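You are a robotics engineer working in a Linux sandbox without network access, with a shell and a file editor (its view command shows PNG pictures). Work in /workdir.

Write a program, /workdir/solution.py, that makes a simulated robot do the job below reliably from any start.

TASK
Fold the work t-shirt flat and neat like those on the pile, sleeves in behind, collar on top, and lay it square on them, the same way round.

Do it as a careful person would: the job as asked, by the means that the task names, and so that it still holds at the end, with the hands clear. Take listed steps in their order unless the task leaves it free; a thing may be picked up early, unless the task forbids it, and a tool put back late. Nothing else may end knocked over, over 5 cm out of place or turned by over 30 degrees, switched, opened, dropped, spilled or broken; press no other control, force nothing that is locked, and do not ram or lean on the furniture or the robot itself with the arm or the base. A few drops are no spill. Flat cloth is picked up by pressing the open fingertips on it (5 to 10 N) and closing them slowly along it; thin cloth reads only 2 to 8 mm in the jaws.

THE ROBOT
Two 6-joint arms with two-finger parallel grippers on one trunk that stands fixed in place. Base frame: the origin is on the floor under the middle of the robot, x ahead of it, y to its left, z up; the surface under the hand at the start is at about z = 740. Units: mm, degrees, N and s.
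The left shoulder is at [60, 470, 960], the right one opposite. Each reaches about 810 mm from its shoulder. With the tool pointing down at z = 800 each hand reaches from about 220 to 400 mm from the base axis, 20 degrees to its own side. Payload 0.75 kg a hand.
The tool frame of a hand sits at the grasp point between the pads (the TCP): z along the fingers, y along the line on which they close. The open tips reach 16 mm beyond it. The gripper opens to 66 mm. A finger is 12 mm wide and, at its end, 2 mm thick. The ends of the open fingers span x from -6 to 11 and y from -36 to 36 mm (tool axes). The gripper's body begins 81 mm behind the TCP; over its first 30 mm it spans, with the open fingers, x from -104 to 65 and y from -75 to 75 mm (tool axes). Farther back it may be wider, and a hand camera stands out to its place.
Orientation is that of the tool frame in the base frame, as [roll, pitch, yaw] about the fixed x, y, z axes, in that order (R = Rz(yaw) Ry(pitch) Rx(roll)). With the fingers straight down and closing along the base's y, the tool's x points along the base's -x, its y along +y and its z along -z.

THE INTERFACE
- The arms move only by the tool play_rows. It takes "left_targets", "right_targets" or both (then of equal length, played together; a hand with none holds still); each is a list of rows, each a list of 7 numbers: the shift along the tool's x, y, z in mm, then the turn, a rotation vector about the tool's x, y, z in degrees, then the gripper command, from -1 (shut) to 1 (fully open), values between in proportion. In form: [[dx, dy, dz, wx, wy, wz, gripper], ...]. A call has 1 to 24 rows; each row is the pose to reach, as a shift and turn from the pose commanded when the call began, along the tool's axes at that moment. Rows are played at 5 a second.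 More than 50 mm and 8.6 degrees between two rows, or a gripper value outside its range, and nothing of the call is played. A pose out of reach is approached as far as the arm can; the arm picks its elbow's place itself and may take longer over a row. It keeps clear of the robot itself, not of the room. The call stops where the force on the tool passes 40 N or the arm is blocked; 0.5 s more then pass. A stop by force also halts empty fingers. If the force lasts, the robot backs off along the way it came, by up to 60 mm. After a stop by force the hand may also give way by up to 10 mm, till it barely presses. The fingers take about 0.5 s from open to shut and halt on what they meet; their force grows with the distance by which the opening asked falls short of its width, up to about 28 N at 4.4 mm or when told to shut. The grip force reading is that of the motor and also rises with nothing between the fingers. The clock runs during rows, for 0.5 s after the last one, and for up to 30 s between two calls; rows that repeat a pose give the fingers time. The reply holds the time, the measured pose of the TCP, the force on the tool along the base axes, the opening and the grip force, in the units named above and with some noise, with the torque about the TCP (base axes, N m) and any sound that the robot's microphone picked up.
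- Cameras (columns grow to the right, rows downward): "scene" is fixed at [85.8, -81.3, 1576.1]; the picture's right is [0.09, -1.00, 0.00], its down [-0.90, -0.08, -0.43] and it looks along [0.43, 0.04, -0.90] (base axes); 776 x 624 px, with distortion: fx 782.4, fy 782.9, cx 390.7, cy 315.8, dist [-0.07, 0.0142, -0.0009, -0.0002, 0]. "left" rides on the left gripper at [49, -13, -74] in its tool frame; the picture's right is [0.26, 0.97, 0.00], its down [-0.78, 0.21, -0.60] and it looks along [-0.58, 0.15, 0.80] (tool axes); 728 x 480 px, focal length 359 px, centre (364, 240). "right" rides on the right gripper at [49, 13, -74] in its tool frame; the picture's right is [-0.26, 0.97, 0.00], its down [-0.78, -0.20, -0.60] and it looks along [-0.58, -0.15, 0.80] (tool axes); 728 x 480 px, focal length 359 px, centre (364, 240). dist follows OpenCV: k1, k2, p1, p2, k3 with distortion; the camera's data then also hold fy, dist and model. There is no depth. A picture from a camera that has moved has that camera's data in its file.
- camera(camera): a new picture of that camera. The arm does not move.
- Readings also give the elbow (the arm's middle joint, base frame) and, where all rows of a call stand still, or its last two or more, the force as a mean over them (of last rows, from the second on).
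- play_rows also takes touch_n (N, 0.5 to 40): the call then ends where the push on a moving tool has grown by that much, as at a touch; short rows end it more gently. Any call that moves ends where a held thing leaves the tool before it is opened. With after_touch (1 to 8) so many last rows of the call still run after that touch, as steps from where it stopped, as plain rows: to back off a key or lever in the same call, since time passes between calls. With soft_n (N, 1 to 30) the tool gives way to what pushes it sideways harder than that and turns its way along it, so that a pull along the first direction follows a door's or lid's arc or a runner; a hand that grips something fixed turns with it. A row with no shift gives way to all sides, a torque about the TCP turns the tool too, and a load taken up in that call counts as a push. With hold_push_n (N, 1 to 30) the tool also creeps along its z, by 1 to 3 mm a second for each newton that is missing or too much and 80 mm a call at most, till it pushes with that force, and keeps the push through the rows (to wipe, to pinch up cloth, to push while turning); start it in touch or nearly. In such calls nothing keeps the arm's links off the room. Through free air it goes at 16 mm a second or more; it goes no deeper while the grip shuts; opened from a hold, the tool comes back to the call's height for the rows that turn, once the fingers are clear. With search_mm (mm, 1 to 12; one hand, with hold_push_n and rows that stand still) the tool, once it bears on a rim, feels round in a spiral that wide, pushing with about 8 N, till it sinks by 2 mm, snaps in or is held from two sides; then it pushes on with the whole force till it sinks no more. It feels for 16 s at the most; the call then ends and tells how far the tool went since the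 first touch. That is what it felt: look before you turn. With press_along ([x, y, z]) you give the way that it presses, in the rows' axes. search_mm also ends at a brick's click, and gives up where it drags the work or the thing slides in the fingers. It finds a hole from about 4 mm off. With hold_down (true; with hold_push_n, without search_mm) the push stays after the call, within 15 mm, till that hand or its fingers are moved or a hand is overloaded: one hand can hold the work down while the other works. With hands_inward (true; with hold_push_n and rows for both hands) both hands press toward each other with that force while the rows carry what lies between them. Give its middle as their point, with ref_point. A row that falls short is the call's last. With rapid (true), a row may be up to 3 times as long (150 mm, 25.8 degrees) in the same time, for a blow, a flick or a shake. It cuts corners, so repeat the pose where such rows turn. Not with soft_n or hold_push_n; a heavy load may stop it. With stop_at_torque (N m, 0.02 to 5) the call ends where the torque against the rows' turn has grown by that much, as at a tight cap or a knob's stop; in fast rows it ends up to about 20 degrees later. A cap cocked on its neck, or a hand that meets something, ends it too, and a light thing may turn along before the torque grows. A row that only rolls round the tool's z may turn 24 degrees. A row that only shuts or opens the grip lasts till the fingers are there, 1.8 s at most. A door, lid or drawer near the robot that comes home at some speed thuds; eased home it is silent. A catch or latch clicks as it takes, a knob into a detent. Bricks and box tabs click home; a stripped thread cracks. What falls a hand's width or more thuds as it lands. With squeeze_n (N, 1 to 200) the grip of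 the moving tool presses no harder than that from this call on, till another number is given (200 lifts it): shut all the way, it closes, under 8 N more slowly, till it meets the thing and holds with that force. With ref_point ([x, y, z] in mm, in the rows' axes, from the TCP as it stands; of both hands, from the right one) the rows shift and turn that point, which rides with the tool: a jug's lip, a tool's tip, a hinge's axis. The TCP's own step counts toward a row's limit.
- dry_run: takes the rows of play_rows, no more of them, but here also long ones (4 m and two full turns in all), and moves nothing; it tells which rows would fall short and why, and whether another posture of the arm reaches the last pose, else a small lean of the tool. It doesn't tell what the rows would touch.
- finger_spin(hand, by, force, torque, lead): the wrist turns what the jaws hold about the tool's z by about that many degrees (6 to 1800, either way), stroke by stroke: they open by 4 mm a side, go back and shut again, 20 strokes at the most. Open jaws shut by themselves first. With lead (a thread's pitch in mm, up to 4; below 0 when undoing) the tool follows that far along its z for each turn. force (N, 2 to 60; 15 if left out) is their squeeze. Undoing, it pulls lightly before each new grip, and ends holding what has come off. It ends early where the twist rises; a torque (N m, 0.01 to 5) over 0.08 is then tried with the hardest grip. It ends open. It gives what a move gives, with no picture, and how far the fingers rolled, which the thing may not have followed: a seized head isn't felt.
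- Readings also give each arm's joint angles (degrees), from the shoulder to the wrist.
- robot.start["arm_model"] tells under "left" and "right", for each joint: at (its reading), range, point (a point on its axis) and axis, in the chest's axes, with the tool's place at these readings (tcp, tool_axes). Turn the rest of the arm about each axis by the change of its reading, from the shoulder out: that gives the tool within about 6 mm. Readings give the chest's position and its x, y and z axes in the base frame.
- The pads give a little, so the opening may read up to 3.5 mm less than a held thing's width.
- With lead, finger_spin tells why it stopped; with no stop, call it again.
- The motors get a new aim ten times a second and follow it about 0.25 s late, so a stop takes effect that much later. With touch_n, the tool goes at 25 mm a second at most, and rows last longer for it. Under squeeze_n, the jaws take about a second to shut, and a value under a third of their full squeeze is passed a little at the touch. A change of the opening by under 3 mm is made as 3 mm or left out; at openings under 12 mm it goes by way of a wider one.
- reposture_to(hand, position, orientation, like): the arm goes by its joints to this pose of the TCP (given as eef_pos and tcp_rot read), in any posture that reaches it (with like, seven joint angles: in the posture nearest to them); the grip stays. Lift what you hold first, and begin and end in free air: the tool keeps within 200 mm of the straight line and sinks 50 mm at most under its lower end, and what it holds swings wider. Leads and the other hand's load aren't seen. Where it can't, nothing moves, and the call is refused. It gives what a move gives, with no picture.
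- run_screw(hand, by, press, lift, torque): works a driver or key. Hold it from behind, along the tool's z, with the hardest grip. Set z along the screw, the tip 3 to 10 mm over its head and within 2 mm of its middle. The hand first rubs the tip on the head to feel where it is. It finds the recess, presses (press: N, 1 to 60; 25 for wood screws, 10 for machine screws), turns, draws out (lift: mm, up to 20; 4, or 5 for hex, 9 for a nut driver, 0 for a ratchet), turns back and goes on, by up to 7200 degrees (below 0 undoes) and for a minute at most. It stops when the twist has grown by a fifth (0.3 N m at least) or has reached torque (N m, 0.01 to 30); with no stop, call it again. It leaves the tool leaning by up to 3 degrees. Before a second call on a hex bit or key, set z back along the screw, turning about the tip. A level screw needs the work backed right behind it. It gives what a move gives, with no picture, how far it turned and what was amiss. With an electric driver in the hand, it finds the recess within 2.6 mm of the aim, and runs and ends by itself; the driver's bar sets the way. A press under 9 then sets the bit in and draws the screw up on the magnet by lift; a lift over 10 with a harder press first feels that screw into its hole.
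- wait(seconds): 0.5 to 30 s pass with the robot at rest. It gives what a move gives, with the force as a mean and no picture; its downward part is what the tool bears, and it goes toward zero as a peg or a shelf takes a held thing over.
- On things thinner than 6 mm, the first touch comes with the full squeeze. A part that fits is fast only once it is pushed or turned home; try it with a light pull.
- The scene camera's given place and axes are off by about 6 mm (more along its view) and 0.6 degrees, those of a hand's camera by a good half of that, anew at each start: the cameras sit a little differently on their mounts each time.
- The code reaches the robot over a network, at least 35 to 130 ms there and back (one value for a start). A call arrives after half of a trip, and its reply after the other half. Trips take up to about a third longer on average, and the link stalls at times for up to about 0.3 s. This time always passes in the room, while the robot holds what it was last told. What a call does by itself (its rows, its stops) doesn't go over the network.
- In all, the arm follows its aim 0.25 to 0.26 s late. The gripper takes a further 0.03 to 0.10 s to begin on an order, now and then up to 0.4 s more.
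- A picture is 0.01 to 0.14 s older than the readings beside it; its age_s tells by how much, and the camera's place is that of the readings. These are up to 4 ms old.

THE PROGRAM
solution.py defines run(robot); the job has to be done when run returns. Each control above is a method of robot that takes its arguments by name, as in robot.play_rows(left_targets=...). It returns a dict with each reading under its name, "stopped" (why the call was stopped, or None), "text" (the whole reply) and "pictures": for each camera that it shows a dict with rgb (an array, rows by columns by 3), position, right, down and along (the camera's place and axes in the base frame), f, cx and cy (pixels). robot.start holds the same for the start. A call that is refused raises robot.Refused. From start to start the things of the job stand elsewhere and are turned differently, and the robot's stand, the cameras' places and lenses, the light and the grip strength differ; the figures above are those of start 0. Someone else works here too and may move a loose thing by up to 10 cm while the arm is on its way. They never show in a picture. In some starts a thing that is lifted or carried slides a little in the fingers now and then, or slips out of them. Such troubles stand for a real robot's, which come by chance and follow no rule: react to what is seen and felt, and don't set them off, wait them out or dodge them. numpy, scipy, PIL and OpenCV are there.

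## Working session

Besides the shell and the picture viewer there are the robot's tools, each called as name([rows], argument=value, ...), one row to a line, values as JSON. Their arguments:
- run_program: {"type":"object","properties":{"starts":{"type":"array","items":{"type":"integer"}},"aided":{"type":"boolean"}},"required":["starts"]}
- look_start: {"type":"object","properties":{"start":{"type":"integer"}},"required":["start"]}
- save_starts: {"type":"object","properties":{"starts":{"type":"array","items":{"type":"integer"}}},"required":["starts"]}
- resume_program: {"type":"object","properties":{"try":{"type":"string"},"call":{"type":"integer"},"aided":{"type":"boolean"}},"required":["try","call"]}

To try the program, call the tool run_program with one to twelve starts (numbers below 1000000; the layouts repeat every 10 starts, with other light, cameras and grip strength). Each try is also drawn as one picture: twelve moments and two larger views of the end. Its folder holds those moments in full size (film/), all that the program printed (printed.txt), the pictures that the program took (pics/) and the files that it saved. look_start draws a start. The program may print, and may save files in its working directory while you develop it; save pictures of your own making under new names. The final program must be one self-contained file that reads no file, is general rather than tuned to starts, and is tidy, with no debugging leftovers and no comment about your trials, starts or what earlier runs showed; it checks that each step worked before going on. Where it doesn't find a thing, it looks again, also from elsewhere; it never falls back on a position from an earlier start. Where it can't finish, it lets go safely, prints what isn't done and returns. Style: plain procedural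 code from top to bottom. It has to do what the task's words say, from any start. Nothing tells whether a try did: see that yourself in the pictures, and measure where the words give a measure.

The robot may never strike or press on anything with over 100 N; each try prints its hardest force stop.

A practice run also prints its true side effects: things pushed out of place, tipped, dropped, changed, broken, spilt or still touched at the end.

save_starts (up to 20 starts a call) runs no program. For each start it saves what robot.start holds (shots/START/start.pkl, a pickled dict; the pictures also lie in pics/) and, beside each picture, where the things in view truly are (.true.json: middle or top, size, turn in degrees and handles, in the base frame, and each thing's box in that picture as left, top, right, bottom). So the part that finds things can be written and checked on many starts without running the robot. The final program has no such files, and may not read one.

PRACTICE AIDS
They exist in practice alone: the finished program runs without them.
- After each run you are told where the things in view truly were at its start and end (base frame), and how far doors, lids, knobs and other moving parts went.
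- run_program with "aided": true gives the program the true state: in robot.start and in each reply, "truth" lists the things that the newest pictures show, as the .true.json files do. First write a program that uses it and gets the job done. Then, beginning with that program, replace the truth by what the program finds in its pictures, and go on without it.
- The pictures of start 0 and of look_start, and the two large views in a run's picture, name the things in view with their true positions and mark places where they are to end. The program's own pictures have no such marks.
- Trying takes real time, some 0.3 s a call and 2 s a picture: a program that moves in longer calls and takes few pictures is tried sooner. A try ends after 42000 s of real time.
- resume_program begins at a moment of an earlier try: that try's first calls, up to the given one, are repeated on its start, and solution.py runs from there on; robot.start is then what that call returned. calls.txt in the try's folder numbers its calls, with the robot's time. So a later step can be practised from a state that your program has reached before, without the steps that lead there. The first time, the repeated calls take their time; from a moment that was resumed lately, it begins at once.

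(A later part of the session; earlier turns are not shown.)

View /workdir/pics/m.png

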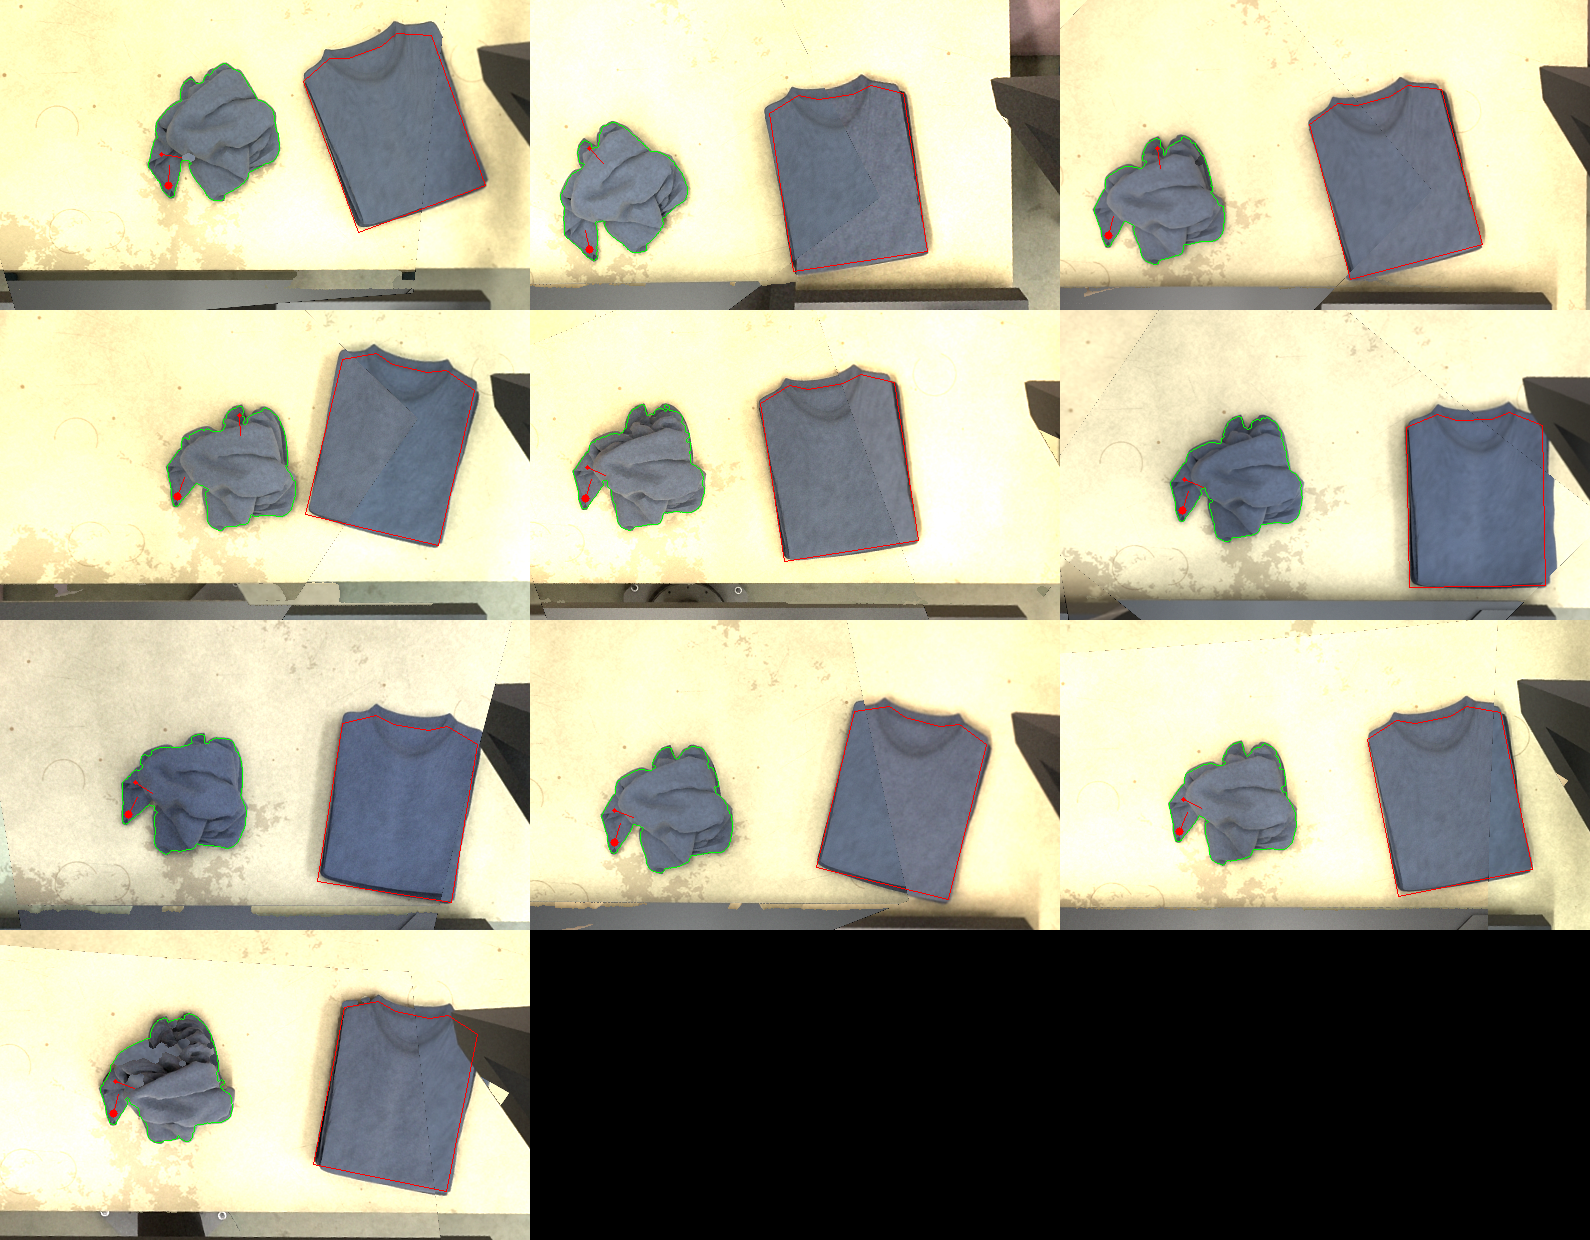

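```bash
cd /workdir; ls; ls src tools runs | head -120
```

```text
exp.py
pics
runs
shots
solution.py
src
start0
tools
runs:
002_start6
003_start6
004_start0
004_start1
004_start3
004_start4
004_start5
004_start6
004_start8
004_start9
005_start6
005_start9
006_start13
006_start16
006_start3
006_start5
006_start6
006_start8
007_start1
007_start13
007_start5
007_start6
007_start7
007_start9
008_start0
008_start9
009_start0
010_start0
011_start0
012_start0
013_start0
014_start0
015_start0
016_start0
017_start0
018_start0
019_start0
020_start0
021_start0
022_start0
023_start0
024_start0
025_start0
026_start0
027_start0
028_start0
029_start0
030_start0
031_start0
032_start0
033_start0
034_start8
035_start0
036_start0
037_start0
038_start0
039_start0
040_start0
041_start0
041_start1
041_start2
041_start3
041_start4
041_start5
041_start6
041_start7
041_start8
041_start9

src:
a_head.py
b_motion.py
c_vision.py
d_find.py

tools:
build.py
cam.py
dev.py
fake.py
lib0.py
lib1.py
lib2.py
lib3.py
mont.py
push3.py
pv.py
reg_test.py
tv.py
zv.py
```

```bash
cd /workdir; cat src/a_head.py src/b_motion.py
```

```text
"""Folds the t-shirt like those on the pile and lays it on them. Units: mm and degrees, base frame."""
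import cv2
import numpy as np
from scipy.optimize import least_squares
from scipy.spatial.transform import Rotation

TABLE = 740.0
PILE_TOP = 779.0
SHOULDER = {'left': np.array([60.0, 470, 960]), 'right': np.array([60.0, -470, 960])}
HANDS = ('left', 'right')

state = {}


class Trouble(Exception):
    """A step did not work."""


# ---------------------------------------------------------------- plane geometry

def way(deg):
    return np.array([np.cos(np.radians(deg)), np.sin(np.radians(deg))])


def bearing(v):
    return np.degrees(np.arctan2(v[1], v[0]))


def wrap(deg):
    return (deg + 180) % 360 - 180


def turned(deg, r):
    r = np.asarray(r, float)
    c, s = np.cos(np.radians(deg)), np.sin(np.radians(deg))
    return np.stack([c * r[..., 0] - s * r[..., 1], s * r[..., 0] + c * r[..., 1]], -1)


def placed(pose, r):
    """Point r of a thing whose pose is (x, y, turn)."""
    return pose[..., :2] + turned(pose[..., 2], r)


def relative(pose, p):
    return turned(-pose[2], np.asarray(p, float) - pose[:2])


def at(xy, z):
    xy = np.asarray(xy, float)
    return np.concatenate([xy, np.broadcast_to(z, xy.shape[:-1])[..., None]], -1)


# ---------------------------------------------------------------- moving the hands
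# A hand's aim is [x, y, z, head, lean x, lean y, grip]: the jaws close across the heading, and the
# fingertips lean away from straight down by the lean vector.

TIP = 16.0
HAND_POINTS = np.array([[x, y, z] for x in (-104, 0, 68) for y in (-75, 0, 75) for z in (-81, -96, -111)]
                       + [[-135, 0, -125], [75, 0, -65], [45, 0, -170], [0, 45, -170], [0, -45, -170]], float)


def azimuth(hand, p):
    return bearing(np.asarray(p[:2]) - SHOULDER[hand][:2])


def tool_axes(head, lean):
    turn = Rotation.from_rotvec([lean[1], -lean[0], 0], degrees=True) * Rotation.from_euler('z', head, degrees=True)
    return turn.as_matrix() * [-1, 1, -1]


def pointing(lean):
    tilt = np.radians(np.hypot(*lean))
    return np.append(np.radians(lean) * np.sinc(tilt / np.pi), -np.cos(tilt))


def reaches(hand, p, lean):
    """Whether the arm's links and joint ranges allow this pose."""
    upper, fore = 305.8, 300.0
    wrist = p - 200 * pointing(lean) - SHOULDER[hand]
    out, span = np.hypot(*wrist[:2]), np.linalg.norm(wrist)
    if not 150 < span < 597 or out < 60:
        return False
    rise = np.arctan2(wrist[2], out) + np.arccos((upper ** 2 + span ** 2 - fore ** 2) / (2 * upper * span))
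    forearm = (wrist - upper * np.append(wrist[:2] / out * np.cos(rise), np.sin(rise))) / fore
    return 10.5 < np.degrees(rise) < 170 and forearm @ pointing(lean) > np.cos(np.radians(119))


def clears(p, head, lean):
    """Whether the hand's body stays off the table and off the platform that the arms stand on."""
    body = p + HAND_POINTS @ tool_axes(head, lean).T
    return body[:, 2].min() > TABLE + 15 and ((body[:, 0] > 188) | (body[:, 2] > 848)).all()


def least_lean(hand, p, lean):
    """The lean, with as much added outward as the reach to p needs."""
    out = way(azimuth(hand, p))
    for extra in range(125):
        if reaches(hand, p, lean + extra * out):
            return lean + extra * out
    raise Trouble(f'the {hand} hand cannot reach {np.round(p)}')


def measured(hand):
    return np.array(state['reply'][hand + '_eef_pos'], float)


def width(hand):
    return state['reply'][hand + '_grip_width']


def aim(hand):
    return state[hand][:3].copy()


def adopt_reading(hand, grip):
    """Takes the measured pose for the aim."""
    p = measured(hand)
    axes = Rotation.from_euler('xyz', state['reply'][hand + '_tcp_rot'], degrees=True).as_matrix()
    z = axes[:, 2]
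    lean = way(bearing(z)) * np.degrees(np.arctan2(np.hypot(*z[:2]), -z[2]))
    x = Rotation.from_rotvec([-lean[1], lean[0], 0], degrees=True).apply(-axes[:, 0])
    state[hand] = np.array([*p, azimuth(hand, p) + wrap(bearing(x) - azimuth(hand, p)), *lean, grip])


def goal(p=None, head=None, lean=None, grip=None):
    """A waypoint. What is left out stays; a plain number as lean means away from the shoulder."""
    return p, head, lean, grip


def next_aim(hand, last, waypoint):
    p, head, lean, grip = waypoint
    new = last.copy()
    if p is not None:
        new[:3] = p
    out = azimuth(hand, new)
    new[3] = np.clip(last[3] if head is None else head, out - 171, out + 171)
    if lean is not None:
        new[4:6] = lean * way(out) if np.isscalar(lean) else lean
    new[4:6] = least_lean(hand, new[:3], new[4:6])
    if grip is not None:
        new[6] = grip
    return new


def rows_between(starts, ends, step, turn):
    """Equally many aims for each hand, no farther apart than a row may be."""
    count = 1
    while True:
        rows, excess = {}, 0
        for hand in starts:
            rows[hand] = np.linspace(starts[hand], ends[hand], count + 1)
            for row in rows[hand][1:-1]:
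                row[4:6] = least_lean(hand, row[:3], row[4:6])
            change = np.diff(rows[hand], axis=0)
            turns = Rotation.from_matrix([tool_axes(row[3], row[4:6]) for row in rows[hand]])
            angle = np.degrees((turns[:-1].inv() * turns[1:]).magnitude().max())
            limit = turn if change[:, [0, 1, 2, 4, 5]].any() else 23
            excess = max(excess, np.linalg.norm(change[:, :3], axis=1).max() / step,
                         np.abs(change[:, 3]).max() / 30, angle / limit)
        if excess <= 1:
            return {hand: list(rows[hand][1:]) for hand in rows}
        if count > 200:
            raise Trouble('no smooth way to the pose')
        count = max(count + 1, int(count * min(excess, 4)))


def play(rows, rapid):
    targets = {}
    for hand in rows:
        axes = tool_axes(state[hand][3], state[hand][4:6])
        targets[hand + '_targets'] = [
            [*(axes.T @ (row[:3] - aim(hand))).tolist(),
             *Rotation.from_matrix(axes.T @ tool_axes(row[3], row[4:6])).as_rotvec(degrees=True).tolist(),
             float(row[6])] for row in rows[hand]]
    try:
        reply = state['reply'] = state['robot'].play_rows(**targets, rapid=rapid)
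    except state['robot'].Refused as refusal:
        raise Trouble(f'a move was refused: {refusal}')
    for hand in rows:
        state[hand] = rows[hand][-1].copy()
    trace_move(rows)  #D
    if reply['stopped'] or 'short by' in reply['text']:
        for hand in rows:
            adopt_reading(hand, state[hand][6])
        raise Trouble(reply['stopped'] or 'a pose was out of reach')


def move(step=45, rapid=False, **ways):
    """Takes the hands (left=, right=) together through their lists of waypoints."""
    last = {hand: state[hand] for hand in ways}
    rows = {hand: [] for hand in ways}
    for i in range(max(map(len, ways.values()))):
        new = {hand: next_aim(hand, last[hand], ways[hand][i] if i < len(ways[hand]) else goal()) for hand in ways}
        for hand, part in rows_between(last, new, *((85, 17) if rapid else (step, 8))).items():
            rows[hand] += part
        last = new
    for first in range(0, max(map(len, rows.values())), 24):
        play({hand: rows[hand][first:first + 24] for hand in rows}, rapid)


def shift(hands, by):
    move(**{hand: [goal(aim(hand) + by)] for hand in hands})


def press(hands):
    """Lowers the hands till they lag behind their aims, which the soft joints turn into a light push."""
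    for _ in range(4):
        lag = {hand: measured(hand)[2] - aim(hand)[2] for hand in hands}
        ways = {hand: [goal(aim(hand) - [0, 0, min(12, 11 - lag[hand])]), goal()] for hand in hands if lag[hand] < 7}
        if not ways:
            return
        move(**ways)


def shut(hands):
    """Closes the fingers slowly. The slight rocking keeps a row from waiting on jaws that cloth has halted."""
    poses = {hand: state[hand].copy() for hand in hands}
    for _ in range(4):
        ways = {}
        for hand, pose in poses.items():
            grips = [*np.linspace(min(1, width(hand) / 33 - 1), -1, 6), -1, -1]
            ways[hand] = [goal(pose[:3] - [0, 0, 0.3 * (i % 2)], pose[3], pose[4:6], g) for i, g in enumerate(grips)]
        try:
            return move(**ways)
        except Trouble:
            continue
    raise Trouble('the fingers did not close')


def check_hold(hands):
    for hand in hands:
        if width(hand) < 0.6:
            raise Trouble(f'the {hand} hand holds no cloth')


def release(hands, up=120):
    steps = ((0.5, -0.3), (1, 0.3), (10, 0.3), (up, 1))
    move(**{hand: [goal(aim(hand) + [0, 0, rise], grip=grip) for rise, grip in steps] for hand in hands})
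```

```bash
cd /workdir; cat src/c_vision.py src/d_find.py; cat tools/dev.py
```

```text
# ---------------------------------------------------------------- pictures and the map of the table

CELL = 2.0
MAP_CORNER = np.array([1000.0, 900.0])
MAP_XY = MAP_CORNER - CELL * np.moveaxis(np.mgrid[0:450, 0:900], 0, -1)


def cell_of(xy):
    return (MAP_CORNER - np.asarray(xy, float)) / CELL


def disc(radius):
    return cv2.getStructuringElement(cv2.MORPH_ELLIPSE, (2 * radius + 1, 2 * radius + 1))


def lookup(chart, xy):
    cell = np.clip(np.rint(cell_of(xy)).astype(int), 0, np.array(chart.shape) - 1)
    return chart[cell[..., 0], cell[..., 1]]


def project(view, points):
    d = (points - view['position']) @ view['axes'].T
    x, y = np.moveaxis(d[..., :2] / np.maximum(d[..., 2:], 1), -1, 0)
    k1, k2, p1, p2, k3 = view['dist']
    r2 = np.minimum(x * x + y * y, 3)
    s = 1 + r2 * (k1 + r2 * (k2 + r2 * k3))
    bent = np.stack([x * s + 2 * p1 * x * y + p2 * (r2 + 2 * x * x),
                     y * s + 2 * p2 * x * y + p1 * (r2 + 2 * y * y)], -1)
    return bent * view['focal'] + view['centre']


def sample(view, image, xy, z):
    """The values of one of a view's images at the points xy of the level z."""
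    uv = np.clip(project(view, at(xy, z)), -9, 9999).astype(np.float32)
    return cv2.remap(image, uv[..., 0], uv[..., 1], cv2.INTER_LINEAR)


def corrected(view, change):
    """The view with its camera turned by change[:3] and shifted by change[3:]."""
    turn = Rotation.from_rotvec(change[:3], degrees=True).as_matrix()
    return {**view, 'axes': view['axes'] @ turn.T, 'position': view['position'] + change[3:]}


def read_picture(picture):
    """Camera data, and each pixel's kind: 1 cloth, -1 table, 0 anything else."""
    view = {'position': np.array(picture['position'], float),
            'axes': np.array([picture[k] for k in ('right', 'down', 'along')], float),
            'focal': np.array([picture['f'], picture.get('fy', picture['f'])]),
            'centre': np.array([picture['cx'], picture['cy']]),
            'dist': np.zeros(5) if picture.get('dist') is None else picture['dist']}
    colour = np.log(cv2.GaussianBlur(np.asarray(picture['rgb'], np.float32), (0, 0), 1.0) + 8)
    top = sample(view, colour, MAP_XY[110:380:3, 150:750:3], TABLE).reshape(-1, 3)
    top = top[top.min(1) > 0]
    colour -= np.median(top[top.sum(1) >= np.percentile(top.sum(1), 75)], 0)
    blue, green = colour[..., 2] - colour[..., 0], colour[..., 1] - colour[..., 0]
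    light = colour.mean(2)
    table = (np.abs(blue) < 0.11) & (np.abs(green) < 0.08) & (light > -0.6)
    cloth = cv2.morphologyEx((cv2.GaussianBlur(blue, (0, 0), 1.0) > 0.38).astype(np.uint8), cv2.MORPH_OPEN, disc(2))
    cloth = cv2.dilate(cloth, disc(2)) & (light < -0.45)
    kind = np.where(cloth, 1, np.where((blue < 0.16) & (light > -0.75), -1, 0)).astype(np.float32)
    return {**view, 'grey': light, 'blue': blue, 'table': table, 'kind': kind}


def table_texture(view):
    """The grain of the bare table as seen from above, and where it shows."""
    bare = cv2.morphologyEx(view['table'].astype(np.uint8), cv2.MORPH_CLOSE, np.ones((5, 5)))
    bare = cv2.erode(bare, np.ones((7, 7))).astype(np.float32)
    shown = (sample(view, bare, MAP_XY, TABLE) > 0.99).astype(np.float32)

    def mean(image, size):
        return cv2.GaussianBlur(image * shown, (0, 0), size) / (cv2.GaussianBlur(shown, (0, 0), size) + 1e-3)

    grey = sample(view, view['grey'], MAP_XY, TABLE)
    grain = (mean(grey, 0.8) - mean(grey, 4)) * shown
    return grain / (np.sqrt(mean(grain ** 2, 6)) + 0.004), shown


def match_texture(view, reference, reach, half=20):
    """Pixels of the view and the points of the table that they show."""
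    grain, shown = table_texture(view)
    padded = np.pad(reference, reach + half)
    pairs = []
    for r in range(half, grain.shape[0] - half, half):
        for c in range(half, grain.shape[1] - half, half):
            patch = np.s_[r - half:r + half, c - half:c + half]
            if shown[patch].mean() < 0.8 or reference[r, c] == 0:
                continue
            size = 2 * (reach + half)
            score = cv2.matchTemplate(padded[r:r + size, c:c + size], grain[patch], cv2.TM_CCORR)
            i, j = np.unravel_index(score[1:-1, 1:-1].argmax(), (2 * reach - 1,) * 2)
            peak = np.maximum(score[i:i + 3, j:j + 3] - 0.6 * score[i + 1, j + 1], 0)
            if score[i + 1, j + 1] > 0.2 * 4 * half ** 2:
                shift = np.array([i + peak.sum(1) @ [0, 1, 2] / peak.sum(), j + peak.sum(0) @ [0, 1, 2] / peak.sum()])
                pairs.append([MAP_XY[r, c], MAP_XY[r, c] - CELL * (shift - reach)])
    pairs = np.reshape(pairs, (-1, 2, 2))
    return project(view, at(pairs[:, 0], TABLE)), at(pairs[:, 1], TABLE)


def register(view, reference):
    """The change of a hand camera's pose that lays its picture on the reference, or None."""
    change = np.zeros(6)
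    for reach, scale in ((45, 2), (8, 1)):
        pixels, points = match_texture(corrected(view, change), reference, reach)
        if len(points) < 8:
            return None

        def misfit(x):
            return np.r_[(project(corrected(view, x), points) - pixels).ravel(), x[:3] / 8, x[3:] / 12]

        for loss, size in (('soft_l1', 5), ('cauchy', scale)):
            change = least_squares(misfit, change, loss=loss, f_scale=size).x
    good = np.linalg.norm(project(corrected(view, change), points) - pixels, axis=1) < 2.5
    return change if good.sum() >= max(8, len(good) / 2) else None


def take_view(camera):
    """A new picture, or None where a hand's picture cannot be laid on the table's grain."""
    view = read_picture(state['robot'].camera(camera=camera)['pictures'][camera])
    trace_picture(camera)  #D
    if camera != 'scene':
        found = register(view, state['grain'])
        if found is None:
            return None
        view = {**corrected(view, found), 'change': found, 'read_at': view['position']}
    state['grain'] = np.where(state['grain'] == 0, table_texture(view)[0], state['grain'])
    return view


def chart_of(views, *levels):
    """The kinds on the map, from the first view that knows; cloth only where it shows at all the levels."""
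    chart = np.zeros(MAP_XY.shape[:2], np.float32)
    for view in views:
        kind = np.min([sample(view, view['kind'], MAP_XY, z) for z in levels], axis=0)
        doubt = cv2.dilate(cv2.erode((np.abs(chart) < 0.5).astype(np.uint8), disc(2)), disc(3))
        chart = np.where((doubt > 0) & (np.abs(kind) > np.abs(chart)), kind, chart)
    return chart


# ---------------------------------------------------------------- finding the pile and the shirt

# Outline of a folded shirt, its collar toward +x.
PILE_OUTLINE = np.array([[-173, -136], [147, -136], [173, -72], [160, -35], [160, 35], [173, 72], [147, 136],
                         [-173, 136]], float)


def outline_points(polygon, gap=12):
    """Points along an anticlockwise polygon, and the outward normals there."""
    points, normals = [], []
    for a, b in zip(polygon, np.roll(polygon, -1, axis=0)):
        length = np.linalg.norm(b - a)
        count = max(1, round(length / gap))
        points += [a + (b - a) * (i + 0.5) / count for i in range(count)]
        normals += [turned(-90, b - a) / length] * count
    return np.array(points), np.array(normals)


def pose_grid(centre, spans, steps):
    ranges = [c + np.arange(-span, span + step / 2, step) for c, span, step in zip(centre, spans, steps)]
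    return np.stack(np.meshgrid(*ranges), -1).reshape(-1, 3)


def fit_pile(views, top, near=None):
    """The pose of the pile, as (x, y, direction of the collar), and the share of its outline that shows."""
    chart = chart_of(views, TABLE + 6, top)

    def scores(poses, margin, gap):
        points, normals = outline_points(PILE_OUTLINE, gap)
        smooth = cv2.GaussianBlur(chart, (0, 0), margin / CELL / 2)
        parts = [(lookup(smooth, placed(some[:, None], points - margin * normals))
                  - lookup(smooth, placed(some[:, None], points + margin * normals))).mean(1) / 2
                 for some in np.array_split(poses, len(poses) // 4000 + 1)]
        return np.concatenate(parts)

    poses = pose_grid((480, -250, 0), (260, 450, 90), (14, 14, 6)) if near is None else \
        pose_grid(near, (130, 130, 36), (10, 10, 4))
    pose = poses[scores(poses, 18, 40).argmax()]
    best = []
    for pose in [pose] + ([pose + [0, 0, 180]] if near is None else []):
        for margin, size in ((10, 4), (5, 1.5)):
            poses = pose_grid(pose, (5 * size, 5 * size, 1.5 * size), (size, size, 0.3 * size))
            score = scores(poses, margin, 12)
            pose = poses[score.argmax()]
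        best.append((score.max(), np.array([*pose[:2], wrap(pose[2])])))
    score, pose = max(best, key=lambda pair: pair[0])
    return pose, score


def shirt_mask(views, pile):
    """The map cells of the largest piece of cloth beside the pile."""
    chart = chart_of(views, TABLE + 5)
    hidden = np.zeros(chart.shape, np.uint8)
    outline = placed(pile, [[180, 142], [-180, 142], [-180, -142], [180, -142]])
    for view in views:
        eye = view['position']
        shadow = eye[:2] + (outline - eye[:2]) * (eye[2] - TABLE) / (eye[2] - PILE_TOP)
        hull = cv2.convexHull(cell_of(np.r_[outline, shadow])[:, ::-1].astype(np.int32))
        cv2.fillConvexPoly(hidden, hull, 1)
    cloth = (chart > 0.3) & (cv2.dilate(hidden, disc(5)) == 0) & (MAP_XY[..., 0] > 150) & (MAP_XY[..., 0] < 820)
    cloth = cv2.morphologyEx(cloth.astype(np.uint8), cv2.MORPH_OPEN, disc(2))
    contours = cv2.findContours(cloth, cv2.RETR_EXTERNAL, cv2.CHAIN_APPROX_NONE)[0]
    largest = max(contours, key=cv2.contourArea, default=None)
    if largest is None or cv2.contourArea(largest) * CELL ** 2 < 10000:
        raise Trouble('the shirt was not seen')
    return cv2.drawContours(np.zeros_like(cloth), [largest], 0, 1, -1)


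def border_of(mask):
    """The border of a mask as points, anticlockwise."""
    contour = max(cv2.findContours(mask, cv2.RETR_EXTERNAL, cv2.CHAIN_APPROX_NONE)[0], key=len)[:, 0]
    points = MAP_XY[contour[:, 1], contour[:, 0]]
    return points if cv2.contourArea(points.astype(np.float32), True) > 0 else points[::-1]


def tips_of(mask, toward):
    """Places to pinch the ends that stick out, best first, each with the direction into the cloth.
    Ends that lie toward the given vector count more."""
    border, inside = border_of(mask), MAP_XY[mask > 0]
    body = cv2.morphologyEx(mask, cv2.MORPH_OPEN, disc(17))
    jutting = np.minimum(lookup(cv2.distanceTransform(1 - body, cv2.DIST_L2, 5), border) * CELL, 60)
    score = np.linalg.norm(border - inside.mean(0), axis=1) + jutting + border @ toward
    tips = []
    while len(tips) < 6 and score.max() > -np.inf:
        tip = border[score.argmax()]
        inward = bearing(inside[np.linalg.norm(inside - tip, axis=1) < 45].mean(0) - tip)
        tips.append((tip + 20 * way(inward), inward))
        score[np.linalg.norm(border - tip, axis=1) < 90] = -np.inf
    return tips

import glob,json,os,re,time,sys
for f in sorted(glob.glob('/workdir/src/[a-d]_*.py')): exec(compile(open(f).read(),f,'exec'))
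np.set_printoptions(suppress=True,linewidth=200,precision=1)
def picture(f):
    f=f.replace('.png',''); c=json.load(open(f+'.json')); c['rgb']=cv2.imread(f+'.png')[...,::-1].copy(); return c
def pics(run,cam=''): return sorted(glob.glob(f'/workdir/runs/{run}/pics/*{cam}.png'))
def grid(ims,cols):
    h=max(i.shape[0] for i in ims); w=max(i.shape[1] for i in ims)
    ims=[np.pad(i if i.ndim==3 else np.dstack([i]*3),((0,h-i.shape[0]),(0,w-i.shape[1]),(0,0))) for i in ims]; ims+=[0*ims[0]]*(-len(ims)%cols)
    cv2.imwrite('/workdir/pics/m.png',np.vstack([np.hstack(ims[i:i+cols]) for i in range(0,len(ims),cols)]))
def views_of(files,grain=None):
    out=[]; state['grain']=np.zeros(MAP_XY.shape[:2],np.float32) if grain is None else grain
    class R:
        def camera(s,camera): return {'pictures':{camera:picture(f)}}
    state['robot']=R()
    for f in files:
        v=take_view(f[:-4].split('_')[-1])
        if v is not None: v['file']=f; out.append(v)
    return out
def trace_picture(*a): pass
def photo(views,z=745):
    out=np.zeros(MAP_XY.shape[:2]+(3,),np.uint8); have=np.zeros(MAP_XY.shape[:2],bool)
    for v in views:
        im=cv2.imread(v['file']); k=sample(v,np.abs(v['kind']),MAP_XY,z); k=cv2.morphologyEx((k>.5).astype(np.uint8),cv2.MORPH_CLOSE,disc(3))>0
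        b=v['kind']>0; g=130/np.median(im[...,0][b]) if b.any() else 1
        t=np.clip(sample(v,im,MAP_XY,z)*g,0,255).astype(np.uint8); m=(k&~have)|(~have&(out.sum(2)==0)); out[m]=t[m]; have|=k
    return out
def px(p): return tuple(int(round(x)) for x in cell_of(p)[::-1])
def poly(im,P,c=(0,0,255),closed=True): cv2.polylines(im,[np.array([px(p) for p in P])],closed,c,1)
```

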